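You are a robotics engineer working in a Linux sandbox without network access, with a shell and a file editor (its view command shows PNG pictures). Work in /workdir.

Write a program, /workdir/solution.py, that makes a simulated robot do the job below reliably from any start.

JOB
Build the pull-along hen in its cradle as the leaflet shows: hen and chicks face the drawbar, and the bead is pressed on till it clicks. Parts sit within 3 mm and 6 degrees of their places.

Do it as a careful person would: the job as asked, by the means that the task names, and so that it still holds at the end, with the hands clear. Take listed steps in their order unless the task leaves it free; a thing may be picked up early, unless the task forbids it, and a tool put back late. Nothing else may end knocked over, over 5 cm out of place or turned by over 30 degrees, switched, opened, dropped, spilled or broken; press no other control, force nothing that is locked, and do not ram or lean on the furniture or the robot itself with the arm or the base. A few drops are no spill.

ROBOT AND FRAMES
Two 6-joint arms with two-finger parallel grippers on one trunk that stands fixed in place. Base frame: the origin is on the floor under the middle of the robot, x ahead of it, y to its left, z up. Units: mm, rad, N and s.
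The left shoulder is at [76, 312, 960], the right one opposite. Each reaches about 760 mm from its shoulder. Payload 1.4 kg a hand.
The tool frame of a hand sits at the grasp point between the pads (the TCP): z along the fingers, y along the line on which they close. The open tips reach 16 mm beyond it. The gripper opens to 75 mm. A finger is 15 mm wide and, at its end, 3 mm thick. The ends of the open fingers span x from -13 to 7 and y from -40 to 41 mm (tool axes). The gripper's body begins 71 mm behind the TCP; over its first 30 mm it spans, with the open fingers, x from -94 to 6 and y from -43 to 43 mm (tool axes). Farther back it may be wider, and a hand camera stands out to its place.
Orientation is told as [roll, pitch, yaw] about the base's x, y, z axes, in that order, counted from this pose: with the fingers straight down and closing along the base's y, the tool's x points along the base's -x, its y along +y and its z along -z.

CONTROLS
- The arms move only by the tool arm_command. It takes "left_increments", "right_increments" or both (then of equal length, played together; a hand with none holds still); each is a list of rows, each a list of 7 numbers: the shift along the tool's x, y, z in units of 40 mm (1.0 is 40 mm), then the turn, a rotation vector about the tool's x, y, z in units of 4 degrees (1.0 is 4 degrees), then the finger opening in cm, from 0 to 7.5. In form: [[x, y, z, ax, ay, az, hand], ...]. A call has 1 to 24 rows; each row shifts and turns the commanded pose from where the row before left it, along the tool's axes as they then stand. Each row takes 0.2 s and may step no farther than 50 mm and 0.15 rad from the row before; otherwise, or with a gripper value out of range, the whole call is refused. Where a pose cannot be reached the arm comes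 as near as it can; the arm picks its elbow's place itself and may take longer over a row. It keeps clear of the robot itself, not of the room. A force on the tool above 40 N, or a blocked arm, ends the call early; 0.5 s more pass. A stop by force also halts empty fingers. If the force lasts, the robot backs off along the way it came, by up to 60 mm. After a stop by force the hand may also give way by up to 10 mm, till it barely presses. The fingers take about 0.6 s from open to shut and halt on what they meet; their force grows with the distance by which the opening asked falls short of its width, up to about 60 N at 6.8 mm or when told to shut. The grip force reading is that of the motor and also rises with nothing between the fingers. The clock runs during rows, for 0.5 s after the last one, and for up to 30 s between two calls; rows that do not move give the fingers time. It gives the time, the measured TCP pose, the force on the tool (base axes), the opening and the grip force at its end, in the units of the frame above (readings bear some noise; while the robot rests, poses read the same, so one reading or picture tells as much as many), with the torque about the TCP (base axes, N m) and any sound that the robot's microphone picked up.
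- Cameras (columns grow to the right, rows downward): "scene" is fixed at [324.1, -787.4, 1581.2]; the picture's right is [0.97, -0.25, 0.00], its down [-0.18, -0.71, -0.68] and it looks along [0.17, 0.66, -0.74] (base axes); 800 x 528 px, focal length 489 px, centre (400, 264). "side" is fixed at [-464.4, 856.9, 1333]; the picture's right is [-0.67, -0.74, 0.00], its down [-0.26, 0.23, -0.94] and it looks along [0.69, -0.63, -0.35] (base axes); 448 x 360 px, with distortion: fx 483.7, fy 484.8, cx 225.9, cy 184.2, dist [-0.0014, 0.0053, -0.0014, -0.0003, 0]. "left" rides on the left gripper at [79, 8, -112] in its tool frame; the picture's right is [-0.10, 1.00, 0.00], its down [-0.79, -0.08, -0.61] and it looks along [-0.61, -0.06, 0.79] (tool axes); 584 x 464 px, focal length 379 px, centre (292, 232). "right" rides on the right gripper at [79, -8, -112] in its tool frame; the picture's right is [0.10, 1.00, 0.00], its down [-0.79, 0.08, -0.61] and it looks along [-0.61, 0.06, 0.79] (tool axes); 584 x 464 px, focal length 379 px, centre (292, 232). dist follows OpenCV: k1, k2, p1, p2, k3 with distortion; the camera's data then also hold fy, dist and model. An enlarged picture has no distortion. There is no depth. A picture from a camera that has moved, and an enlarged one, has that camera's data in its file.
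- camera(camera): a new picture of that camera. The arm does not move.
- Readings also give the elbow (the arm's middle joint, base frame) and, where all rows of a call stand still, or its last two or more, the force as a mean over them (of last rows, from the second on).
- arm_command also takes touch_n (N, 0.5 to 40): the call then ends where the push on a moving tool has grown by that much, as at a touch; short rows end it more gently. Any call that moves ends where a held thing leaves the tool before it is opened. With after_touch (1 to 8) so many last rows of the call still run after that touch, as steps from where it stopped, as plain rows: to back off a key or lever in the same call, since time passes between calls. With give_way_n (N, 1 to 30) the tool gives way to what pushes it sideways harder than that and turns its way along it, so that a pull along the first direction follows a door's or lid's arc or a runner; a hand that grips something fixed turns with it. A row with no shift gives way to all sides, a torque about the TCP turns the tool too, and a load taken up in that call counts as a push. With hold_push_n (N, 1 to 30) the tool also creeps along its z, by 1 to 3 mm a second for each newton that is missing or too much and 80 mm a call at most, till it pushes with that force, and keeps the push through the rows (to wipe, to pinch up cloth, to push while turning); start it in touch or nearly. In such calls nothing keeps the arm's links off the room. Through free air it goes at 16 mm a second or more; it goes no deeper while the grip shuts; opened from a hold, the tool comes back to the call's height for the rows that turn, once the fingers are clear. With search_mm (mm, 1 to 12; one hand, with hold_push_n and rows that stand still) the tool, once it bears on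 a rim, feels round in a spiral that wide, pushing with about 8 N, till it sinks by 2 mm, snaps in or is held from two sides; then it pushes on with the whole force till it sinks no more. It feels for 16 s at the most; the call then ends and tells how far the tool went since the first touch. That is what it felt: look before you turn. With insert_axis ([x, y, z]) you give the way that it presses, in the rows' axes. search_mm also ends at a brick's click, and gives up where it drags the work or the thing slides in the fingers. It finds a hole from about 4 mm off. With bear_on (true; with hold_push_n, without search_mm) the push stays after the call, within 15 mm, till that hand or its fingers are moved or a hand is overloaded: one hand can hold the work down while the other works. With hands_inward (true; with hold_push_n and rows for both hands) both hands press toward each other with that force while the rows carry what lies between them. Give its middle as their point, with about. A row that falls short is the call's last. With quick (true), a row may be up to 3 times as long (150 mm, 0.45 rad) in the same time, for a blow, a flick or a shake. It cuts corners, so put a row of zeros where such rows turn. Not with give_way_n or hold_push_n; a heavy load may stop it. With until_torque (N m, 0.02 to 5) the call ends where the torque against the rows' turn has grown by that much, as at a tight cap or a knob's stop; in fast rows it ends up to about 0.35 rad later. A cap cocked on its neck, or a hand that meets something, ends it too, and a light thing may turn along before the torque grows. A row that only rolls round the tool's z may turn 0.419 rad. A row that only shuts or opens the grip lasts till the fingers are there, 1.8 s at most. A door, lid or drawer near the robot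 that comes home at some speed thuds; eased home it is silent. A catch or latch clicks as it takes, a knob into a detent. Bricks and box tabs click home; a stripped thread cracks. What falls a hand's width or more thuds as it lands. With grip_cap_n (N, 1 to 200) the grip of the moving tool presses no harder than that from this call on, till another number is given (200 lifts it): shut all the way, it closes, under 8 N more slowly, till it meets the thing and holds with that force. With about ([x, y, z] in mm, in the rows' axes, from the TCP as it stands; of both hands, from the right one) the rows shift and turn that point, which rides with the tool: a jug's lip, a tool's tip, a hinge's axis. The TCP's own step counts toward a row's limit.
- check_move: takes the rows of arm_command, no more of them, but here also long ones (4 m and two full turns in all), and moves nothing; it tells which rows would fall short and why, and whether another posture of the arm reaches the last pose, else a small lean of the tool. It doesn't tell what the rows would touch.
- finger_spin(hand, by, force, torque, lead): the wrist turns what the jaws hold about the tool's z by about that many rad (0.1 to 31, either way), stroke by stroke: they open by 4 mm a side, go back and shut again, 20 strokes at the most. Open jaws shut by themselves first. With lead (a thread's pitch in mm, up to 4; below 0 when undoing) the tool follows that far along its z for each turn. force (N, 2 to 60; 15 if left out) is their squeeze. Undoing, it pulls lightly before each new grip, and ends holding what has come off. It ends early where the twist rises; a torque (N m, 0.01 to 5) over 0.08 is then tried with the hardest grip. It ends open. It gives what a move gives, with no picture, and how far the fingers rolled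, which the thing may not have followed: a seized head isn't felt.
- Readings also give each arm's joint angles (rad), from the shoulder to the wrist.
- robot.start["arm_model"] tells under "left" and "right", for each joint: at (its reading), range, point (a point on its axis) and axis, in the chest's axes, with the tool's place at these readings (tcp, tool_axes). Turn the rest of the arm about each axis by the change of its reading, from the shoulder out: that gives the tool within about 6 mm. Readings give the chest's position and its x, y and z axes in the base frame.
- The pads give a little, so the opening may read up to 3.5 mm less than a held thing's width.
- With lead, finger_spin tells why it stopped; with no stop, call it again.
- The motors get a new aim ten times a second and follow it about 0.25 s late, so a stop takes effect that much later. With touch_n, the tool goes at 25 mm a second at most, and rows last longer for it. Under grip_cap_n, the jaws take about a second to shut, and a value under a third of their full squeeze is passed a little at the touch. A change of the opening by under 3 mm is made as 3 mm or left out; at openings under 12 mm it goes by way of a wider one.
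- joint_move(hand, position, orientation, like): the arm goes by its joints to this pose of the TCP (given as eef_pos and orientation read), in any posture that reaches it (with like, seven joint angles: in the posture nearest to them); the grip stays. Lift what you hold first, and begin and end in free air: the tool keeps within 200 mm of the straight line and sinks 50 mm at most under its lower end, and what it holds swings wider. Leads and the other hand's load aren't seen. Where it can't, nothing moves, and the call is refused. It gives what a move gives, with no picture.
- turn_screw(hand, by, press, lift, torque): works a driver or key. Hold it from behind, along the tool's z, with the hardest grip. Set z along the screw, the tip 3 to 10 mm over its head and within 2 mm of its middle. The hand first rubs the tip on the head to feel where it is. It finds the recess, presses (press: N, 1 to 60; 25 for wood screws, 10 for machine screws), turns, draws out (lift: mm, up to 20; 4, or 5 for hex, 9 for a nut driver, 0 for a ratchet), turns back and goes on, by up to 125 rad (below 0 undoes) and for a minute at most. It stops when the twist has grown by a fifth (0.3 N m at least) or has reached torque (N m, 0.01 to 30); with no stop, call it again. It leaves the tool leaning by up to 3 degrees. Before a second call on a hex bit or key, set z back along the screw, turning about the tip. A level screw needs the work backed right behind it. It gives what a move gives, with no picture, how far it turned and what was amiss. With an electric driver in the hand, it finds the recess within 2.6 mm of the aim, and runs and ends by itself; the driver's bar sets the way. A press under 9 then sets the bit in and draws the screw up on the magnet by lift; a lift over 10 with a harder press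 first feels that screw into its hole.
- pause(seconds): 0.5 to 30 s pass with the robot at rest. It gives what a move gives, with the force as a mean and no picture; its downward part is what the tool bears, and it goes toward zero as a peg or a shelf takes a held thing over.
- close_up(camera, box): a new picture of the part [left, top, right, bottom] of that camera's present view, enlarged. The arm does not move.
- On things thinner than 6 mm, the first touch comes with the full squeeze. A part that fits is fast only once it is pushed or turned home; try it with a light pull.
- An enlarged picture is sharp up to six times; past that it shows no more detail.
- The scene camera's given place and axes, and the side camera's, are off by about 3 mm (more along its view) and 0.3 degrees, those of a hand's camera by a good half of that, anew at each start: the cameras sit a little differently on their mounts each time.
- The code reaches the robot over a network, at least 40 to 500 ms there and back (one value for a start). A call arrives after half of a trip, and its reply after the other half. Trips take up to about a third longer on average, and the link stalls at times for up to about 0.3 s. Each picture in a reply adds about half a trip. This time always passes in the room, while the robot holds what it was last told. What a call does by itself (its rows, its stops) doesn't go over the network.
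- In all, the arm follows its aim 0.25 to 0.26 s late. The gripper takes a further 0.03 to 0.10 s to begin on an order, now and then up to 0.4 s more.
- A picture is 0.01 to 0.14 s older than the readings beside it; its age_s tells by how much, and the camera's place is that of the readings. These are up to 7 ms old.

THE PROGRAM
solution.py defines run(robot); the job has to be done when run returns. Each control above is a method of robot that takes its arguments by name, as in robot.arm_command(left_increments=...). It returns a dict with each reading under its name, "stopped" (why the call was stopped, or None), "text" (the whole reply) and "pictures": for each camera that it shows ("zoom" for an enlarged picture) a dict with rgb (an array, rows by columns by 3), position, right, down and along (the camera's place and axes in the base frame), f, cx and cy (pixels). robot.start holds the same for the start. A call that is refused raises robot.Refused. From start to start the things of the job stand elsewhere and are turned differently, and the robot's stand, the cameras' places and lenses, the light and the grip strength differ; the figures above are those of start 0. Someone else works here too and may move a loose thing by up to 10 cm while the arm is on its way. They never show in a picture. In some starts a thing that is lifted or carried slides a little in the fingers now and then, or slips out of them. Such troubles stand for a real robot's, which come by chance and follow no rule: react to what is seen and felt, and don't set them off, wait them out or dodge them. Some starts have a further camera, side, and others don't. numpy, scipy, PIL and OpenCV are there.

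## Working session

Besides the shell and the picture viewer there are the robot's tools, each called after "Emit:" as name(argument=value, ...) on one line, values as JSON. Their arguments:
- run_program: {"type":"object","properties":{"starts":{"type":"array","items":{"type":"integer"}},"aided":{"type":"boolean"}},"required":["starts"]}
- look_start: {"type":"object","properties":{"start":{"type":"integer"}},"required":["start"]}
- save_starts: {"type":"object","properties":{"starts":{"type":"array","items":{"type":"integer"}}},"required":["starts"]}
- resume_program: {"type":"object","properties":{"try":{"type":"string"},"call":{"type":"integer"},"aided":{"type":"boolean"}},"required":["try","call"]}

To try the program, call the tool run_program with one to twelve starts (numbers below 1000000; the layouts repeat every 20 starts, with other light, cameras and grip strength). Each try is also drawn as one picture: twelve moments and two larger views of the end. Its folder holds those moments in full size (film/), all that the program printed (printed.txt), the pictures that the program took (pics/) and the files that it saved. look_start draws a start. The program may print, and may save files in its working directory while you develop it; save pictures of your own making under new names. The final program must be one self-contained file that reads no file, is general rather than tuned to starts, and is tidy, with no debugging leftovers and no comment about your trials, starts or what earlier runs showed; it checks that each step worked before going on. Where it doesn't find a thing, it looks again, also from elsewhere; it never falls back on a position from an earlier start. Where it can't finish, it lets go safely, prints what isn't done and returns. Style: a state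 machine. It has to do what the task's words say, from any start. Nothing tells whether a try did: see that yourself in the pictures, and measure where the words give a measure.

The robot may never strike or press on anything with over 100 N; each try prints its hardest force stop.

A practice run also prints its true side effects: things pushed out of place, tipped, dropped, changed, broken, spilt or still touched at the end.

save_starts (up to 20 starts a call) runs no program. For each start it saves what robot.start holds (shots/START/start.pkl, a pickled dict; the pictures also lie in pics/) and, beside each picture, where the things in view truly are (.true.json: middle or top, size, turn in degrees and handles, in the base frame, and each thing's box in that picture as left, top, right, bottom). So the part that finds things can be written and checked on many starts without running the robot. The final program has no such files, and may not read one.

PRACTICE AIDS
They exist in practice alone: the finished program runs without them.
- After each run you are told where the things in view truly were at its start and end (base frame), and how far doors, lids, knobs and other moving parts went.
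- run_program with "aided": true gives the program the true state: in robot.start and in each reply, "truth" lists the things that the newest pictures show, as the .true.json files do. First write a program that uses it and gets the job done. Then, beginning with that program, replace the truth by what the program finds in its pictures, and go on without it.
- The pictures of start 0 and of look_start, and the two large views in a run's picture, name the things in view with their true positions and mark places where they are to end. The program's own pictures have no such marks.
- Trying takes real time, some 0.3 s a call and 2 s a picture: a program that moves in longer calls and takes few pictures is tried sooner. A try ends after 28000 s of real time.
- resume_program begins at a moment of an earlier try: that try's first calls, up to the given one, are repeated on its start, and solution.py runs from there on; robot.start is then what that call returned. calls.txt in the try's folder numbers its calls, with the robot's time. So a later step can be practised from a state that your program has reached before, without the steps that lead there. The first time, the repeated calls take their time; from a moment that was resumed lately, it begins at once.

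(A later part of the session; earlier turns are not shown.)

```bash
cd /workdir && cat src/j_route.py src/k_travel.py
```

```text
# ---------------------------------------------------------------- the kit

PERCHES = {"wheel": 12.0, "pin": 12.5, "wing": 8.0}


class Seat:
    """A place for a part on its host. The part leaves it along out, after depth mm.

    Where working at it would roll the chassis, hold tells on which side to press the chassis down.
    """

    def __init__(self, name, kind, host, at, out, depth, hold=0):
        self.name, self.kind, self.host, self.local = name, kind, host, frame(at)
        self.local_out, self.depth, self.hold = out, depth, hold
        self.shorts = (0, 3, 6, 8) if kind == "wing" else (0,)
        self.whole, self.part, self.done = self, None, False

    @cached_property
    def perch(self):
        """The outer end of the seat, where a part can wait for a better grip or the other hand."""
        short = PERCHES[self.kind]
        perch = Seat(self.name, self.kind, self.host, self.local[:3, 3] + short * self.local_out,
                     self.local_out, self.depth - short, self.hold)
        perch.shorts, perch.whole = (0,), self
        return perch

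    @property
    def pose(self):
        return self.host.pose @ self.local

    @property
    def out(self):
        return self.host.pose[:3, :3] @ self.local_out

    def way_from(self, poses):
        """The shift that takes a part from some pose in this seat to just outside it."""
        short = (poses[..., :3, 3] - self.pose[:3, 3]) @ self.out
        return np.multiply.outer(np.maximum(self.depth - short, 0) + HOVER, self.out)

    def variants(self, leaning):
        """Poses in which a part may be let go here, and their costs."""
        leans = [(np.eye(3), 0.0)]
        if leaning:
            leans += [(turn(side * axis, 2.5), 2.5) for axis in np.eye(3) for side in (1, -1)]
        found = [(shifted(self.pose @ frame(R=lean), self.out * short) @ likeness, 1.2 * np.sqrt(short) + cost)
                 for short in self.shorts for lean, cost in leans for likeness in likenesses(self.kind)]
        return map(np.array, zip(*found))

    def error(self, pose):
        """How a part at some pose lies against this seat, as a step along the seat's axes."""
        relative = inv(self.pose) @ pose
        step = offset(np.eye(4), relative @ inv(nearest_likeness(self.kind, relative)))
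        if self.kind in ROUND:
            step[3:] -= self.local_out * (step[3:] @ self.local_out)
        return step


def way_out(seat, pose):
    return 20 * Z if seat is None else seat.way_from(pose)


def leaflet(chassis, hen):
    """The seats in the leaflet's order."""
    corners = [("rear right", 1, -108), ("rear left", -1, -108), ("front right", 1, 108), ("front left", -1, 108)]
    return [
        *(Seat(name + " wheel", "wheel", chassis, (41.3 * side, y, -10.9), side * X, 43.6)
          for name, side, y in corners),
        *(Seat(name + " linchpin", "pin", chassis, (61.2 * side, y, -22.1), Z, 19.2, -side)
          for name, side, y in corners),
        Seat("drawbar", "bar", chassis, (0, 154.8, 0), Z, 20),
        Seat("bead", "bead", chassis, (0, 154.8, 8.9), Z, 11),
        Seat("hen", "hen", chassis, (0, 65.9, 0), Z, 16),
        *(Seat(name + " wing", "wing", hen, (15.9 * side, 5, 46.2), side * X, 14.1, side)
          for name, side in (("right", 1), ("left", -1))),
        *(Seat(kind + " feather", kind, hen, (0, y, 78.3), Z, 14)
          for kind, y in (("blue", -38.8), ("orange", -20.8), ("teal", -3.4))),
        Seat("comb", "comb", hen, (0, 38, 122.3), Z, 11),
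        *(Seat(name + " chick", "chick", chassis, (0, y, 0), Z, 15.6)
          for name, y in (("first", -50), ("second", -99), ("third", -148))),
    ]


# For each tray: the kind of each part, its place, and how deep it stands in the tray.
TRAY_LAYOUT = {
    "tray1": [("wheel", (x, y, 32.5), 12.5) for x in (0, 70) for y in (0, -94)]
             + [("pin", (-75, y, 6), 11) for y in (25, -23, -71, -119)],
    "tray2": [("hen", (0.8, -6.3, 21.9), 16), ("teal", (-74.1, 77.5, 21.9), 14),
              ("orange", (-74.1, 9.5, 21.9), 14), ("blue", (-74.2, -57.4, 21.9), 14),
              ("comb", (-149.1, 69.2, 21.9), 11)]
             + [("wing", (-149.1, y, 25.4), 15) for y in (3.4, -72.5)]
             + [("chick", (-219.1, y, 21.9), 15.6) for y in (64.6, -3.3, -71.3)],
}


# ---------------------------------------------------------------- choosing routes

RELAY_COST, HANDOVER_COST, FAIR_COST = 6.0, 5.0, 13.0


@lru_cache(None)
def hand_as_obstacle(gap):
    return Obstacles(hand_bodies(np.eye(4), gap), in_cell=False)


def room_between_hands(relative, giver_widths, taker_widths):
    """Clearance while one hand comes in and the other leaves; relative is the taker seen from the giver."""
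    room = np.zeros(len(relative))
    for width in np.unique(np.round(giver_widths)):
        chosen = np.round(giver_widths) == width
        tools, shut = relative[chosen], taker_widths[chosen] - 1.5
        holding, leaving = hand_as_obstacle(width - 1.5), hand_as_obstacle(width + LEAVING_PLAY)
        room[chosen] = least_room(
            [(holding, tools, shut)]
            + [(holding, tools @ frame(-back * Z), shut + 1.5 + TAKING_PLAY) for back in (0, 12, BACK_OFF)]
            + [(leaving, frame(back * Z) @ tools, shut) for back in (0, 12, BACK_OFF)], 1.5)
    return room


def handovers(giver, holds, taker, wanted, kind, obstacles, most):
    """Grips among the wanted ones to which a part can be passed from one of the holds.

    Their origins are the number of the hold and the giver's tool pose for it.
    """
    random, count = np.random.default_rng(0), 60000
    found = []
    if len(holds.costs) and len(wanted.costs):
        tools = frames(random.uniform([400, -140, 840], [480, 100, 930], (count // 4, 3)),
                       Rotation.random(count // 4, random_state=0).as_matrix())
        effort = strain(giver, tools) + (tools[:, 2, 3] - 840) / 90
        easy = np.nonzero((effort < 3) & (tools[:, 2, 2] < 0.3))[0]
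        at = random.choice(easy, count)
        odds = [np.exp(-(g.costs - g.costs.min()) / 2) for g in (holds, wanted)]
        hold, want = (random.choice(len(p), count, p=p / p.sum()) for p in odds)
        frames = random.choice(likenesses(kind), count) @ wanted.frames[want]
        relative = np.linalg.inv(holds.frames)[hold] @ frames
        cost = holds.costs[hold] + wanted.costs[want] + effort[at] + strain(taker, tools[at] @ relative)
        order = np.argsort(cost)[:np.isfinite(cost).sum()][:3000]
        room = room_between_hands(relative[order], holds.widths[hold[order]], wanted.widths[want[order]])
        cost[order] += np.where(room > 1.5, 8 * np.exp(-room / 2.5), np.inf)
        for k in sorted(order[room > 1.5], key=cost.__getitem__)[:6 * most + 60]:
            hands = [(giver, tools[at[k]]), (taker, tools[at[k]] @ relative[k])]
            if (between_balls(*(bulk_balls(*hand) for hand in hands)) > BULK_ROOM + 4
                    and min(obstacles.clearance(arm_balls(*hand, 50), 20) for hand in hands) > 15):
                found.append((frames[k], wanted.widths[want[k]], cost[k] + HANDOVER_COST, (hold[k], tools[at[k]])))
            if len(found) == most:
                break
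    return Grips(*zip(*found)) if found else Grips([], [], [])


class Move:
    """The next thing to do with a part, and the cost of the whole route that it begins.

    The arm takes the part with this grip: where it lies, or from the other hand, which first goes to
    the meeting pose. With no grip, the arm holds the part and leaves it at this pose in the seat.
    """

    def __init__(self, cost=np.inf, arm=None, grip=None, width=None, meeting=None, seat=None, pose=None):
        self.cost, self.arm, self.grip, self.width = cost, arm, grip, width
        self.meeting, self.seat, self.pose = meeting, seat, pose


class Routes:
    """Works out how a part can get to a seat, with things as they stand."""

    def __init__(self, cell, part, least):
        self.cell, self.part, self.least = cell, part, least
        self.grips = grips_for(part.kind)
        self.obstacles, self.holder, self.stops = cell.obstacles(cell.riding_on(part)), part.holder, {}
        if self.holder:
            self.hold = Grips([inv(part.local)], [self.holder.gap + 1.5], [0.0])

    def taking(self, arm, seat):
        """With no seat, the part is taken where it is."""
        if (arm, seat) not in self.stops:
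            pose, home = (seat.pose, seat) if seat else (self.part.pose, self.part.seat)
            self.stops[arm, seat] = Stop(arm, self.grips, pose @ likenesses(self.part.kind), 0,
                                         way_out(home, pose), TAKING_PLAY, self.obstacles, self.least)
        return self.stops[arm, seat]

    def leaving(self, arm, seat, grips):
        if (arm, seat, grips) not in self.stops:
            poses, costs = seat.variants(leaning=grips is not self.grips)
            self.stops[arm, seat, grips] = Stop(arm, grips, poses, costs, seat.way_from(poses), LEAVING_PLAY,
                                                self.obstacles, self.least)
        return self.stops[arm, seat, grips]

    def carried(self, source, seat, limit):
        """The best way for one arm to take the part and leave it in a seat."""
        best = Move(limit)
        for arm in self.cell.arms.values():
            if self.holder is arm and source is None:
                stop = self.leaving(arm, seat, self.hold)
                cost, _, poses = best_grip(self.hold, [stop], limit)
                if np.isfinite(cost):
                    best = Move(cost, arm, seat=seat, pose=inv(seat.pose) @ stop.poses[poses[0]])
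            elif (source or not self.holder) and np.isfinite(self.taking(arm, source).cost).any():
                stops = [self.taking(arm, source), self.leaving(arm, seat, self.grips)]
                cost, grip, poses = best_grip(self.grips, stops, best.cost)
                if cost < best.cost:
                    best = Move(cost, arm, likenesses(self.part.kind)[poses[0]] @ self.grips.frames[grip],
                                self.grips.widths[grip])
        return best if best.arm else Move()

    def relayed(self, relay, seat, limit):
        """The same by way of another seat."""
        onward = self.carried(relay, seat, limit - RELAY_COST)
        move = self.carried(None, relay, limit - RELAY_COST - onward.cost) if onward.arm else onward
        move.cost += onward.cost + RELAY_COST
        return move

    def passed(self, giver, seat, twice):
        """The same from hand to hand, once or there and back."""
        kind, taker = self.part.kind, giver.other
        holds = self.hold if self.holder else self.taking(giver, None).workable()
        if not len(holds.costs):
            return Move()
        finish = self.leaving(giver if twice else taker, seat, self.grips).workable()
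        if twice:
            first = handovers(giver, holds, taker, self.grips, kind, self.obstacles, 80)
            last = handovers(taker, first, giver, finish, kind, self.obstacles, 1)
        else:
            first = last = handovers(giver, holds, taker, finish, kind, self.obstacles, 1)
        if not len(last.costs):
            return Move()
        k = last.origins[0][0] if twice else 0
        hold, meeting = first.origins[k]
        if self.holder:
            return Move(last.costs[0], taker, first.frames[k], first.widths[k], meeting)
        return Move(last.costs[0], giver, likenesses(kind)[holds.origins[hold]] @ holds.frames[hold],
                    holds.widths[hold])

    def first_move(self, seat, relays, limit=np.inf):
        """Longer routes are only looked into while no short one comes at a fair cost."""
        givers = [self.holder] if self.holder else self.cell.arms.values()
        best = self.carried(None, seat, limit)
        for relay in relays:
            if best.cost > FAIR_COST:
                best = min(best, self.relayed(relay, seat, min(best.cost, limit)), key=cost_of)
        for twice in (False, True):
            if min(best.cost, limit) > FAIR_COST + (1 + twice) * HANDOVER_COST:
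                best = min([best] + [self.passed(giver, seat, twice) for giver in givers], key=cost_of)
        return best


def cost_of(move):
    return move.cost


# ---------------------------------------------------------------- travelling

TRAVEL_ROOM, AMPLE_ROOM = 14.0, 30.0
JOINT_LEVERS = np.array([480.0, 480.0, 350.0, 230.0, 180.0, 100.0])
TRUNK_FRONT, TRUNK_TOP = 200.0, 960.0


class Space:
    """The room that an arm, with its load, has among the things and beside the other arm."""

    def __init__(self, cell, arm):
        self.arm, other = arm, arm.other
        load = cell.riding_on(arm)[1:]
        self.load = np.concatenate([place(t.local, t.shape.sparse) for t in load] + [np.zeros((0, 3))])
        self.obstacles = cell.obstacles(load, hand_bodies(other.pose, other.gap))
        self.bulk = bulk_balls(other, other.pose)

    def room(self, postures):
        """The tool's pose and the least clearance in each posture."""
        tools = np.array([self.arm.pose_at(q) for q in postures])
        hand = np.concatenate([hand_balls(tools, np.full(len(tools), self.arm.gap)),
                               [np.c_[place(T, self.load), np.ones(len(self.load))] for T in tools]], 1)
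        balls = np.concatenate([hand, [limb_balls(self.arm, q) for q in postures]], 1)
        trunk = np.maximum(hand[..., 0] - TRUNK_FRONT, hand[..., 2] - TRUNK_TOP) - hand[..., 3]
        bulky = balls[:, np.r_[np.nonzero(HAND[:, 4] == 0)[0], hand.shape[1]:balls.shape[1]]]
        return tools, np.min([self.obstacles.clearance(balls, AMPLE_ROOM), between_balls(hand, self.bulk),
                              between_balls(bulky, self.bulk) - BULK_ROOM + TRAVEL_ROOM, trunk.min(1)], 0)


def strides(tools, others):
    """Roughly how far a hand goes between tool poses."""
    turned = np.linalg.norm(tools[..., :3, :3] - others[..., :3, :3], axis=(-1, -2))
    return np.linalg.norm(tools[..., :3, 3] - others[..., :3, 3], axis=-1) + 60 * turned


def detours(arm, q):
    """Postures that lead away from things."""
    tool = arm.pose_at(q)
    inward = unit((arm.chain.foot - tool[:3, 3]) * [1, 1, 0])
    poses = [shifted(tool @ frame(-back * Z), up * Z + near * inward)
             for back, up, near in ((0, 40, 0), (0, 80, 0), (0, 140, 0), (45, 0, 0), (90, 0, 0), (40, 50, 0),
                                    (50, 110, 0), (0, 50, 40), (0, 100, 80), (0, 15, 70))]
    postures, room = arm.reach(np.array(poses))
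    return [*postures[room > 2], *(q - [0, lift, 0, 0, 0, 0] for lift in (0.15, 0.35))]


def find_way(space, start, goal):
    """Postures that lead from one to the other with room to spare, and the room at each."""
    ends, end_room = space.room([start, goal])

    def spare(postures):
        tools, room = space.room(postures)
        needed = np.minimum(TRAVEL_ROOM, (end_room + 0.12 * strides(tools[:, None], ends) - 0.6).min(1))
        return room, room >= needed

    random = np.random.default_rng(0)
    scattered = (start + (goal - start) * random.random((40, 1)) + random.normal(0, 0.25, (40, 6))
                 - [0, 0.3, 0, 0, 0, 0]).clip(JOINT_RANGE[:, 0] + 0.1, JOINT_RANGE[:, 1] - 0.1)
    vias = np.array([*detours(space.arm, start), *detours(space.arm, goal), *scattered])
    nodes = np.vstack([start, goal, vias[spare(vias)[1] & (vias[:, 2] > ELBOW_ZERO + 0.1)]])
    cost, legs = cdist(nodes * JOINT_LEVERS, nodes * JOINT_LEVERS) + 30, {}
    while True:
        total, before = dijkstra(cost, indices=0, return_predecessors=True)
        if np.isinf(total[1]):
            return None
        route = [1]
        while route[0]:
            route.insert(0, before[route[0]])
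        steps = list(zip(route, route[1:]))
        for a, b in (step for step in steps if step not in legs):
            postures = np.linspace(nodes[a], nodes[b], int(cost[a, b] / 16) + 2)[1:]
            room, enough = spare(postures)
            if not enough.all():
                cost[a, b] = cost[b, a] = np.inf
                break
            legs[a, b] = postures, room
        else:
            return [np.concatenate(part) for part in zip(*(legs[step] for step in steps))]


def follow(arm, postures, room, short):
    """Drives along a way, the slower the less room there is, and stops short of its end."""
    tools = np.array([arm.read] + [arm.chain.tool(q) for q in postures])
    rows = np.cumsum(strides(tools[1:], tools[:-1]) / np.clip(1.5 * room, 10, 45)).astype(int)
    far = np.nonzero(strides(tools[1:], tools[-1]) >= short)[0]
    if len(far):
        kept = np.append(np.nonzero(np.diff(rows[:far[-1] + 1]))[0], far[-1])
        arm.drive(tools[kept + 1], pace=48)


def park(cell, arm):
    way = find_way(Space(cell, arm), arm.q, arm.home)
    if way is None:
        raise Setback(f"the {arm.side} arm has no way back")
    follow(arm, *way, 0)


def travel(cell, arm, goal, short=0.0):
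    """Takes an arm to a tool pose. An idle arm that is in the way goes home first."""
    posture, room = arm.solve(goal)
    if room < -1:
        raise Setback(f"the {arm.side} arm cannot reach")
    other = arm.other
    idle = len(cell.riding_on(other)) == 1 and other.escape is None and np.abs(other.q - other.home).max() > 0.1
    crowded = idle and between_balls(arm_balls(arm, goal, arm.gap), arm_balls(other, other.pose, other.gap)) < 50
    way = None if crowded else find_way(Space(cell, arm), arm.q, posture)
    if way is None and idle:
        park(cell, other)
        way = find_way(Space(cell, arm), arm.q, posture)
    if way is None:
        raise Setback(f"the {arm.side} arm has no clear way")
    follow(arm, *way, short)


# ---------------------------------------------------------------- choosing viewpoints

def looking(eye, target):
    return frame(eye, tool_axes(target - eye, -Z + 1e-3 * X))


def in_sight(cell, eye, target, things, unseen):
    """How well some things near a point show from an eye, 0 to 1."""
    lens = dict(rgb=np.zeros((64, 64, 3)), f=32 * np.linalg.norm(target - eye) / (0.7 * WINDOW), cx=32, cy=32)
    view = View(lens, looking(eye, target))
    owners, bodies = cell.bodies()
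    everything = Drawing(view, bodies, [i for i, owner in enumerate(owners) if owner is not unseen])
    merit = 1.0
    for thing in things:
        group = [owners.index(t) for t in cell.riding_on(thing)]
        shown = np.isin(everything.owners[everything.face], group).sum()
        merit *= shown / max(np.count_nonzero(Drawing(view, bodies, group).face), 1)
    return merit


def crossing(rays, across):
    """How far rays are from running along any of some directions, 0 to 1."""
    return np.prod([np.linalg.norm(np.cross(rays, unit(a)), axis=-1) for a in across], 0) * np.ones(len(rays))


def viewpoint(cell, arm, target, things, across, distances=(200, 400)):
    """A tool pose from which an arm's camera sees things near a point well, and how well."""
    random, count = np.random.default_rng(0), 6000
    mount = cell.cameras[arm.side].local
    aside = np.c_[random.uniform(-20, -8, count), random.uniform(-10, 10, count), np.zeros(count)] * DEGREE
    turns = Rotation.random(count, random_state=0)
    eyes = frames(target - turns.apply(Z) * random.uniform(*distances, (count, 1)),
                  (turns * Rotation.from_rotvec(aside)).as_matrix())
    tools = eyes @ inv(mount)
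    effort = strain(arm, tools) + np.linalg.norm((arm.reach(tools)[0] - arm.q) * JOINT_LEVERS, axis=1) / 900
    far = np.linalg.norm(eyes[:, :3, 3] - target, axis=1)
    rays = unit(eyes[:, :3, 3] - target)
    hoped = crossing(rays, across) * np.exp(-effort / 12) * (distances[0] / far) ** 0.4 * (rays[:, 2] > 0.12)
    space, best = Space(cell, arm), (None, 0.0)
    for _ in range(60):
        k = hoped.argmax()
        if hoped[k] <= best[1]:
            break
        if space.room([arm.reach(tools[k])[0]])[1][0] > 25:
            merit = hoped[k] * in_sight(cell, eyes[k, :3, 3], target, things, arm)
            best = max(best, (tools[k], merit), key=lambda pair: pair[1])
            hoped[rays @ rays[k] > np.cos(12 * DEGREE)] = 0
        hoped[k] = 0
    return best


# ---------------------------------------------------------------- holding the chassis down

FINGERTIP = np.array([1.4, 0.0, TIP])
HOLD_OFFSET, HOLD_FORCE = 18.0, 26.0


def holding_pose(cell, arm, side, work):
    """Where shut fingertips can bear on one side of the chassis, clear of the other tool's poses."""
    random, count = np.random.default_rng(0), 5000
    spots = np.c_[np.full(count, side * HOLD_OFFSET), random.uniform(-165, 135, count), np.zeros(count)]
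    lean = Rotation.from_rotvec(random.normal(0, 0.35, (count, 3)) * [1, 1, 0])
    axes = (lean * Rotation.from_rotvec(np.outer(random.uniform(-np.pi, np.pi, count), Z))).as_matrix() @ HAND_DOWN
    tools = frames(place(cell.chassis.pose, spots) - axes @ FINGERTIP, axes)
    cost = strain(arm, tools, 20 * Z) + 6 * (1 + tools[:, 2, 2])
    worker = np.vstack([arm_balls(arm.other, T, arm.other.gap + LEAVING_PLAY) for T in work])
    obstacles = cell.obstacles()
    order = np.argsort(cost)[:min(300, np.isfinite(cost).sum())]
    order = order[obstacles.clearance(hand_balls(shifted(tools[order], 8 * Z), np.zeros(len(order)))) > 4.5]
    room = np.array([between_balls(bulk_balls(arm, T), worker) for T in tools[order]])
    if not np.any(room > BULK_ROOM):
        raise Setback("there is no room to hold the chassis down")
    return tools[order[np.where(room > BULK_ROOM, cost[order] + 100 / np.clip(room, 1, 120), np.inf).argmin()]]


def hold_down(cell, arm, side, work):
    """Presses on one side of the chassis until the arm is told to get clear."""
    pose = holding_pose(cell, arm, side, work)
    arm.spread_to(0)
    travel(cell, arm, shifted(pose, 28 * Z))
    arm.escape = 30 * Z
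    arm.settle(shifted(pose, 8 * Z), FINGERTIP, within=1.5, tries=3)
    lowest = min(pose[2, 0] * (x - FINGERTIP[0]) for x in finger_at(TIP)[:2])
    arm.go(shifted(pose, -lowest * Z), pace=3, pressing=True)
    arm.press(shifted(pose, -lowest * Z), -HOLD_FORCE * Z, FINGERTIP)
    cell.chassis.jostle()
```

```bash
cd /workdir && cat src/m_job.py; cat dev/models.py dev/devparts.py dev/base.py dev/xlib.py dev/mk.py dev/b
```

```text
# ---------------------------------------------------------------- the job

GRIP_FORCE, PAD_GIVE = 40.0, 1.7
ENTRY = 5.0
MOST_SETBACKS = 4
IN_HAND, JOSTLED = spread(0.6, 1.5), spread(0.3, 0.3)


class State(Enum):
    SURVEY = auto()
    CHOOSE = auto()
    FETCH = auto()
    ROUTE = auto()
    MEET = auto()
    FIT = auto()
    CHECK = auto()
    SQUEEZE = auto()
    RECOVER = auto()
    PARK = auto()
    DONE = auto()


class Fitting:
    """Guides the part in a hand into a seat, watched by that hand's camera and a second one."""

    def __init__(self, cell, part, move):
        self.cell, self.part, self.arm, self.seat = cell, part, move.arm, move.seat
        likeness = nearest_likeness(part.kind, move.pose)
        part.put(self.arm, part.local @ inv(likeness), IN_HAND)
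        final, out = move.pose @ inv(likeness), self.seat.local_out
        self.stop, self.lean = final[:3, 3] @ out, final[:3, :3]
        self.tip = out * (part.shape.points @ out).min()
        self.aside = np.zeros(3)

    def aim(self, short):
        """The tool's pose with the part so many mm short of home."""
        at = frame(short * self.seat.local_out + self.aside, self.lean)
        return self.seat.pose @ at @ inv(self.part.local)

    @property
    def mouth(self):
        return place(self.seat.pose, self.tip + self.seat.depth * self.seat.local_out)

    @property
    def short(self):
        return self.seat.error(self.part.pose)[:3] @ self.seat.local_out

    def post_observer(self):
        own = self.cell.cameras[self.arm.side].pose[:3, 3] - self.mouth
        across = [own, self.seat.out + 0.5 * unit(own)]
        goal, merit = viewpoint(self.cell, self.arm.other, self.mouth, [self.part, self.seat.host], across)
        print("  observer", merit)
        if goal is not None:
            self.arm.other.spread_to(WIDE_OPEN)
            travel(self.cell, self.arm.other, goal)

    def watch(self):
        self.part.loosen(IN_HAND / 2)
        nodes = lineage(self.seat.host) + [self.part]
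        seen = [self.cell.look(self.arm.side, nodes), self.cell.look(self.arm.other.side, nodes, self.mouth)]
        print("  error", six(self.seat.error(self.part.pose)))
        if not any(view[-1] for view in seen):
            raise Setback("the part is not seen")

    def line_up(self):
        hover = self.seat.depth + HOVER
        for _ in range(3):
            self.arm.settle(self.aim(hover), place(self.part.local, self.tip), within=1.0, tries=3)
            planned = self.aim(hover)
            self.watch()
            if np.linalg.norm(place(planned, self.part.local[:3, 3]) - place(self.aim(hover), self.part.local[:3, 3])) < 1.5:
                return

    def enter(self):
        """Tells whether the part has gone in by the first few mm."""
        arm, depth, tip = self.arm, self.seat.depth, place(self.part.local, self.tip)
        arm.go(self.aim(depth + 3), pace=4)
        for _ in range(6):
            arm.go(self.aim(depth + 1.5), pace=4)
            miss = arm.miss(self.aim(depth + 1.5), tip)
            print("  miss", miss)
            if np.linalg.norm(np.cross(miss, self.seat.out)) < 0.5:
                break
        arm.go(self.aim(depth - ENTRY), pace=2, pressing=True)
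        print("  entered, miss", arm.miss(self.aim(depth - ENTRY), tip))
        lineage(self.seat.host)[0].loosen(JOSTLED)
        self.watch()
        return self.short < depth - ENTRY / 2

    def push_home(self):
        arm, depth = self.arm, self.seat.depth
        for short in np.linspace(depth - ENTRY, self.stop - 1, int(depth / 9) + 2)[1:]:
            arm.go(self.aim(short), pace=3, pressing=True)
            lag = arm.miss(self.aim(short), self.part.local[:3, 3])
            print("  in", short, "miss", lag)
            if lag @ self.seat.out > 5:
                break
        for _ in range(3):
            lineage(self.seat.host)[0].loosen(JOSTLED)
            self.watch()
            if self.short < self.stop + 1:
                return True
            arm.drive([shifted(arm.aim, -2.5 * self.seat.out)], pace=2, pressing=True)
        return False

    def withdraw(self):
        self.arm.relax()
        self.arm.go(shifted(self.arm.pose, self.seat.way_from(self.part.pose)), pace=4)

    def let_go(self):
        arm, seat = self.arm, self.seat
        left = 0 if seat.local_out[2] else self.short
        arm.relax()
        arm.spread_to(arm.gap + PAD_GIVE + LEAVING_PLAY)
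        self.part.put(seat.host, seat.local @ frame(left * seat.local_out), spread(1, 2))
        self.part.seat, seat.part = seat, self.part
        arm.go(arm.pose @ frame(-BACK_OFF * Z), pace=6)
        lineage(seat.host)[0].loosen(JOSTLED)


class Job:
    def __init__(self, robot):
        self.cell = Cell(robot)
        self.seats, self.setbacks = [], Counter()
        self.seat = self.part = self.move = self.fitting = None

    def run(self):
        state = State.SURVEY
        while state is not State.DONE:
            try:
                state = getattr(self, state.name.lower())()
            except (Setback, self.cell.robot.Refused) as trouble:
                print(f"{state.name}: {trouble}")
                self.setbacks[self.seat] += 1
                state = State.RECOVER if self.setbacks.total() < 25 else State.DONE

    def best_move(self, parts):
        relays = [s for s in self.seats if s.kind == self.seat.kind and s.part is None and s is not self.seat]
        for least in (0.4, -1.0, -2.5):
            best, chosen = Move(), None
            for part in parts:
                move = Routes(self.cell, part, least).first_move(self.seat, relays, best.cost)
                if move.cost < best.cost:
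                    best, chosen = move, part
            if chosen:
                return chosen, best
        raise Setback(f"no way to bring the {self.seat.name}")

    def choose(self):
        self.seat = next((s for s in self.seats if s.part is None and self.setbacks[s] < MOST_SETBACKS), None)
        if self.seat is None:
            return State.PARK
        done = [s.part for s in self.seats[:self.seats.index(self.seat)]]
        self.part, self.move = self.best_move([t for t in self.cell.things
                                               if t.kind == self.seat.kind and t not in done])
        return State.FETCH

    def fetch(self):
        cell, part, move, arm = self.cell, self.part, self.move, self.move.arm
        giver = part.parent if isinstance(part.parent, Arm) else None

        def grasp(back):
            return part.pose @ move.grip @ frame(-back * Z)

        def sight():
            if giver:
                cell.look([giver.side], [part, arm])
            if cell.look([arm.side], lineage(part))[-1] is False:
                raise Setback(f"the {part.kind} is not where it was")

        arm.spread_to(move.width + TAKING_PLAY)
        travel(cell, arm, grasp(BACK_OFF), short=45)
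        sight()
        travel(cell, arm, grasp(BACK_OFF))
        arm.settle(grasp(BACK_OFF - 8), within=1.5, tries=2)
        sight()
        arm.go(grasp(12), pace=6)
        arm.go(grasp(3), pace=5)
        print("  settled", arm.settle(grasp(0), tries=4))
        way = way_out(part.seat, part.pose)
        before = arm.pose
        arm.shut(GRIP_FORCE)
        print("  gap", arm.gap, "width", move.width, "moved", six(offset(before, arm.pose)))
        if abs(arm.gap + PAD_GIVE - move.width) > 4:
            arm.spread_to(move.width + TAKING_PLAY)
            raise Setback(f"the {part.kind} is not held as planned")
        if not giver:
            lineage(part)[0].loosen(on_table(0.3, 0.2))
        if part.seat:
            part.seat.part, part.seat = None, None
        part.put(arm, inv(move.grip), spread(1, 3))
        if giver:
            giver.spread_to(giver.gap + PAD_GIVE + LEAVING_PLAY)
            giver.go(giver.pose @ frame(-BACK_OFF * Z), pace=6)
        else:
            arm.go(shifted(arm.pose, way), pace=4)
        cell.look([arm.side] + [giver.side] * bool(giver), [part])
        print("  in hand", six(offset(inv(move.grip), part.local)), arm.gap)
        return State.ROUTE

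    def route(self):
        self.move = self.best_move([self.part])[1]
        return State.FIT if self.move.grip is None else State.MEET

    def meet(self):
        travel(self.cell, self.part.parent, self.move.meeting)
        return State.FETCH

    def fit(self):
        fitting = self.fitting = Fitting(self.cell, self.part, self.move)
        hover = fitting.seat.depth + HOVER
        travel(self.cell, fitting.arm, fitting.aim(hover), short=20)
        fitting.post_observer()
        fitting.watch()
        travel(self.cell, fitting.arm, fitting.aim(hover))
        across = np.eye(3)[fitting.seat.local_out == 0]
        for a, b in ((0, 0), (0, 0), (1, 0), (-1, 0), (0, 1), (0, -1)):
            fitting.aside = 0.9 * np.array([a, b]) @ across
            fitting.line_up()
            if fitting.enter():
                fitting.push_home()
                fitting.let_go()
                return State.CHECK
            fitting.withdraw()
        raise Setback(f"the {self.part.kind} does not go in")

    def check(self):
        self.fitting.watch()
        return State.CHOOSE

    def recover(self):
        for arm in self.cell.arms.values():
            arm.relax()
        if self.part and isinstance(self.part.parent, Arm):
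            arm = self.part.parent
            if arm.gap > 2 and self.setbacks[self.seat] < MOST_SETBACKS:
                return State.ROUTE
            arm.spread_to(arm.gap + 15)
            self.part.put(None, frame([0, 0, 0]), STILL)
            self.setbacks[self.seat] = MOST_SETBACKS
            self.cell.things.remove(self.part)
        return State.CHOOSE

    def park(self):
        for arm in self.cell.arms.values():
            park(self.cell, arm)
        return State.DONE
def tenoned(o,width,depth,cy,cz):
    o=np.array(o,float);o[0,1]=o[-1,1]=0;w=width/2
    return np.vstack([o,[(-w,0),(-w,-depth+cz),(-w+cy,-depth),(w-cy,-depth),(w,-depth+cz),(w,0)]])
def along_x(y,z): return frame([0,y,z])@UPRIGHT
def make(name,P):
    s=Shape()
    if name=='fingerA': return finger(P['finger'],1)
    if name=='fingerB': return finger(P['finger'],-1)
    if name=='palm': return Shape().slab('dark',oblong(-44,0,100,100),-101,-59,plain=True).done()
    if name=='chassis':
        hw,f,r,t,b=P['ch'];y,w,l,c=P['slot_hen'];sc=P['slot_chick']
        s.slab('green',[(-hw,r),(hw,r),(hw,f),(-hw,f)],-t,0,b,[(oblong(0,y,w,l),c)]+[(oblong(0,yy,sc[3],sc[4]),sc[5]) for yy in sc[:3]])
        yf,yr,z,ra,tip,c,hx,hr=P['axle']
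        for yy in(yf,yr):
            s.turned('beech',[(ra,hw),(ra,tip-c),(ra-c,tip)],at=along_x(yy,z))
            s.turned('beech',[(ra-c,-tip),(ra,-tip+c),(ra,-hw)],at=along_x(yy,z))
        y,w,h,r,top,c=P['post']
        s.slab('beech',oblong(0,y,w,w),0,h).turned('beech',[(r,h),(r,top-c),(r-c,top)],16,at=frame([0,y,0]))
    if name=='cradle':
        hw,hl,z0,z1,bw,b1,b0,bt,y1,y2,th,xo,tt=P['cradle']
        s.slab('cradle',oblong(0,0,2*hw,2*hl),z0,z1)
        for sg in(1,-1): s.slab('cradle',oblong(0,sg*(b1+b0)/2,2*bw,b1-b0),z1,bt)
        for y in(y1,y2):
            s.slab('cradle',oblong(0,y,2*xo,2*th),z1,tt,plain=True)
    if name=='wheel':
        R,w,b,rh,wh,bh,rb,cb=P['wheel']
        s.turned(['beech']*2+['red']*5+['beech']*7,[(rh-bh,-wh),(rh,-wh+bh),(rh,-w),(R-b,-w),(R,-w+b),(R,w-b),(R-b,w),(rh,w),(rh,wh-bh),(rh-bh,wh),(rb+cb,wh),(rb,wh-cb),(rb,-wh+cb),(rb+cb,-wh)] ,32,at=UPRIGHT,tube=True)
    if name=='pin':
        R,h0,h1,b,r,c,b0=P['pin']
        s.turned('walnut',[(r-c,0),(r,c),(r,h0),(R-b0,h0),(R,h0+b0),(R,h1-b),(R-b,h1)])
    if name=='bar':
        o=P['bar'];t,b,q,c,y,r,c2=P['barh']
        o=np.vstack([o,o[:-1][::-1]*[-1,1]])
        s.slab('walnut',o,0,t,b,[(oblong(0,0,q,q),c),(circle(0,y,r,16),c2)])
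    if name=='bead': s.turned('bead',P['bead'],24)
    if name in('teal','orange','blue','comb'):
        s.slab('red' if name=='comb' else name,tenoned(P[name],*P['ten_comb' if name=='comb' else 'ten_feather']),-P['flat'][0],P['flat'][0],P['flat'][1],at=UPRIGHT)
    if name=='chick':
        t,b,ey,ez,er=P['chickx']
        o=np.array(P['chick']);o[0,1]=o[-1,1]=0
        s.slab('yellow',tenoned(o,*P['ten_chick']),-t,t,b,at=UPRIGHT)
        s.slab('dark',circle(ey,ez,er,10),-t-.1,t+.1,at=UPRIGHT)
        s.slab('orange',P['cbeak'][:3],-P['cbeak'][3,0],P['cbeak'][3,0],at=UPRIGHT)
    if name=='wing':
        t,b,y,r,c=P['wingx']
        s.slab('walnut',P['wing'],-t,t,b,[(circle(y,0,r,16),c),(circle(-y,0,r,16),c)],at=UPRIGHT)
    if name=='hen':
        t,ti,b,y1,y2,z,r,tip,c,ey,ez,er=P['henx'];o=np.array(P['hen']);o[0,1]=o[-1,1]=0;o[10,1]=o[9,1];o[15,1]=o[14,1]
        s.slab('birch',o,ti,t,b,at=UPRIGHT).slab('birch',o,-t,-ti,b,at=UPRIGHT)
        k=P['sock'];w=k[4]/2
        def notch(y,z): return [(y+w,z),(y+w,z-14),(y-w,z-14),(y-w,z)]
        core=np.vstack([o[:10],notch(k[0],o[9,1]),o[10:15]]+[notch(y,o[14,1]) for y in k[1:4]]+[o[15:]])
        s.slab('beech',core,-ti,ti,at=UPRIGHT)
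        k=P['ten_hen'];s.slab('beech',tenoned([(0,0)],*k[:4])[1:],-k[4],k[4],at=UPRIGHT,plain=True)
        for y in(y1,y2):
            s.turned('beech',[(r,t),(r,tip-c),(r-c,tip)],16,at=along_x(y,z)).turned('beech',[(r-c,-tip),(r,-tip+c),(r,-t)],16,at=along_x(y,z))
        s.slab('dark',circle(ey,ez,er,12),-t-.1,t+.1,at=UPRIGHT)
        for n,pt in(('beak','yellow'),('wattle','red')): s.slab(pt,P[n][:-1],-P[n][-1,0],P[n][-1,0],at=UPRIGHT)
    if name in('tray1','tray2'):
        x0,x1,y0,y1,h=P[name];s.slab('board',[(x0,y0),(x1,y0),(x1,y1),(x0,y1)],0,h)
    return s.done()
def finger(F,sg):
    S=[(wound([(x0,sg*y0),(x1,sg*y0),(x1,sg*y1),(x0,sg*y1)],1),z) for z,x0,x1,y0,y1 in F[::-1]]
    return Shape().loft('dark',S[:5],plain=True).loft('dark',S[4:]).done()

SHAPES={n:make(n,P) for n in('chassis','cradle','tray1','tray2','bar','bead','wheel','pin','hen','teal','orange','blue','comb','wing','chick','fingerA','fingerB','palm')}
def _limb(r,l): return Shape().turned('dark',[(r*.6,-r),(r,-r*.4),(r,l+r*.4),(r*.6,l+r)],8,plain=True).done()
LIMBS=[_limb(42,264),_limb(36,252),_limb(42,74)]
MOTOR=Shape().turned('dark',[(38,-205),(38,-100)],8,at=frame([-44,0,0]),plain=True).done()
LENS=Shape().slab('dark',oblong(81,0,22,40),-124,-100,plain=True).slab('dark',oblong(30,0,80,26),-124,-104,plain=True).done()
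def hand_bodies(T,gap):
    return [(SHAPES['fingerA'],T@frame([0,gap/2,0])),(SHAPES['fingerB'],T@frame([0,-gap/2,0])),(SHAPES['palm'],T),(MOTOR,T),(LENS,T)]
def arm_bodies(arm):
    pts,ax,R=arm.chain.joints(arm.q);out=hand_bodies(arm.pose,arm.gap)
    return out+[(s,frame(pts[k+1],tool_axes(pts[k+2]-pts[k+1],ax[1]))) for k,s in enumerate(LIMBS)]
FINGER=P['finger']

def aimat(p,d,pitch,yaw):
    R=ori(pitch,yaw);return frame(np.array(p)-R@unit([-.61,0,.79])*d-R@[79,0,-112],R)
def dev_survey(self):
    cell=self.cell;key=tuple(truth_frames(cell.robot)['walnut drawbar'][0]['centre'][:2])
    populate(cell,TRAYS[key]);self.seats=leaflet(cell.chassis,cell.parts['hen'][0])
    cell.chassis.wander=spread(2,[1,5,1])
    for t in(*cell.trays.values(),cell.parts['bar'][0],cell.parts['bead'][0]): t.wander=on_table(15,5)
    fixed=[cell.chassis,*cell.trays.values()];loose=[cell.parts['bar'][0],cell.parts['bead'][0]]
    for h,aims in(('left',[((550,-20,790),300,15,-35),((580,220,770),280,10,0),((450,200,770),300,0,-30)]),('right',[((550,-120,790),300,15,25),((540,-470,780),310,10,0),((540,-470,780),290,20,50)])):
        a=cell.arms[h]
        for x in aims: travel(cell,a,aimat(*x));cell.look([h],[a]+fixed+loose)
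    return State.CHOOSE
Job.survey=dev_survey
def traced(name):
    f=getattr(Job,name)
    def g(self):
        t=time.process_time();DEV['tag']=self.cell.robot.tag=name+' '+(self.seat.name if self.seat else '')
        print(f'== {name} [{self.seat.name if self.seat else ""}] call {len(self.cell.robot.log)} pic {DEV["n"]} cpu {t:.0f}');r=f(self)
        if name in('choose','route') and r not in(State.PARK,):
            m=self.move;print('   ->',self.seat.name,m.arm.side,f'cost {m.cost:.1f}',('put '+m.seat.name+' '+str(six(offset(np.eye(4),m.pose)))) if m.grip is None else f'grip w {m.width:.1f} dir {(self.part.pose@m.grip)[:3,2]}'+(' MEET' if m.meeting is not None else ''))
        return r
    setattr(Job,name,g)
for s in State:
    if hasattr(Job,s.name.lower()): traced(s.name.lower())
def raw(a,rows,say=True,**kw):
    if 'cell' in DEV: _flush(DEV['cell'])
    rows=[[*(np.asarray(s)/ROW_UNITS),a.opening/10] for s in rows];p0=a.pose;t0=next((c[2]['t'] for c in a.robot.log[::-1] if 't' in c[2]),0)
    try: r=a.robot.arm_command(**{a.side+'_increments':rows},**kw)
    except a.robot.Refused as e: print('  REFUSED',e);return None
    a.note(r);a.other.note(r);a.aim=None
    if say:
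        extra=[l for l in r['text'].split('\n') if not l.startswith(('left_','right_','chest','t:','stopped')) and 'allow a turn' not in l]
        print('  RAW',a.side,{k:v for k,v in kw.items() if k!='insert_axis'},'dt %.1f'%(r['t']-t0),'moved',a.pose[:3,3]-p0[:3,3],'F',np.array(r[a.side+'_ft_force']),'stopped',r['stopped'],extra)
    return r
STILLROW=[np.zeros(6)]
def down_axis(a,d=-Z): return (a.pose[:3,:3].T@d).tolist()
def bring(job,name):
    job.seat=next(s for s in job.seats if s.name==name)
    job.part,job.move=job.best_move([t for t in job.cell.things if t.kind==job.seat.kind and (t.seat is None or t.seat.name=='tray')])
    st=State.FETCH
    while st is not State.FIT: st=getattr(job,st.name.lower())()
    return Fitting(job.cell,job.part,job.move)
def see(f,cams=None,window=40):
    f.part.loosen(IN_HAND/2) if isinstance(f.part.parent,Arm) else None
    lineage(f.seat.host)[0].loosen(JOSTLED)
    f.cell.look(cams or(f.arm.side,f.arm.other.side),lineage(f.seat.host)+[f.part],f.mouth,window)
    print('  ERR',six(f.seat.error(f.part.pose)),'chassis',six(offset(frame([550.2,-100.1,796.7]),f.cell.chassis.pose)))
def tip_pose(p,R): return frame(np.array(p)-R@[0,0,TIP],R)
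"python3 dev/mk.py exp.py : builds a dev solution.py"
import sys,pickle,os,numpy as np
os.chdir('/workdir')
import glob
def text(extra=()):
    mid=sorted(f[9:] for f in glob.glob('/workdir/src/[i-z]_*.py'))
    P=pickle.load(open('/workdir/dev/params.pkl','rb'));R=lambda f:open('/workdir/'+f).read()
    ps='\nP={'+','.join(f'{k!r}:np.array({np.round(v,3).tolist()})' for k,v in P.items())+'}\n'
    m=R('dev/models.py').replace('FING=','FING0=')
    return ''.join(map(R,['src/a_math.py','src/b_kin.py','src/c_shape.py']))+ps+m+''.join(map(R,['dev/devparts.py','src/e_vision.py','src/f_belief.py','src/g_arm.py','src/h_cell.py',*mid,'dev/rec.py','dev/devhooks.py',*extra]))+'\nTRAYS='+repr(pickle.load(open('/workdir/dev/trays.pkl','rb')))+'\n'
if __name__=='__main__':
    t=text(sys.argv[1:]);compile(t,'solution.py','exec');open('solution.py','w').write(t)
#!/bin/sh
cd /workdir && python3 dev/mk.py dev/base.py dev/xlib.py dev/$1.py
```

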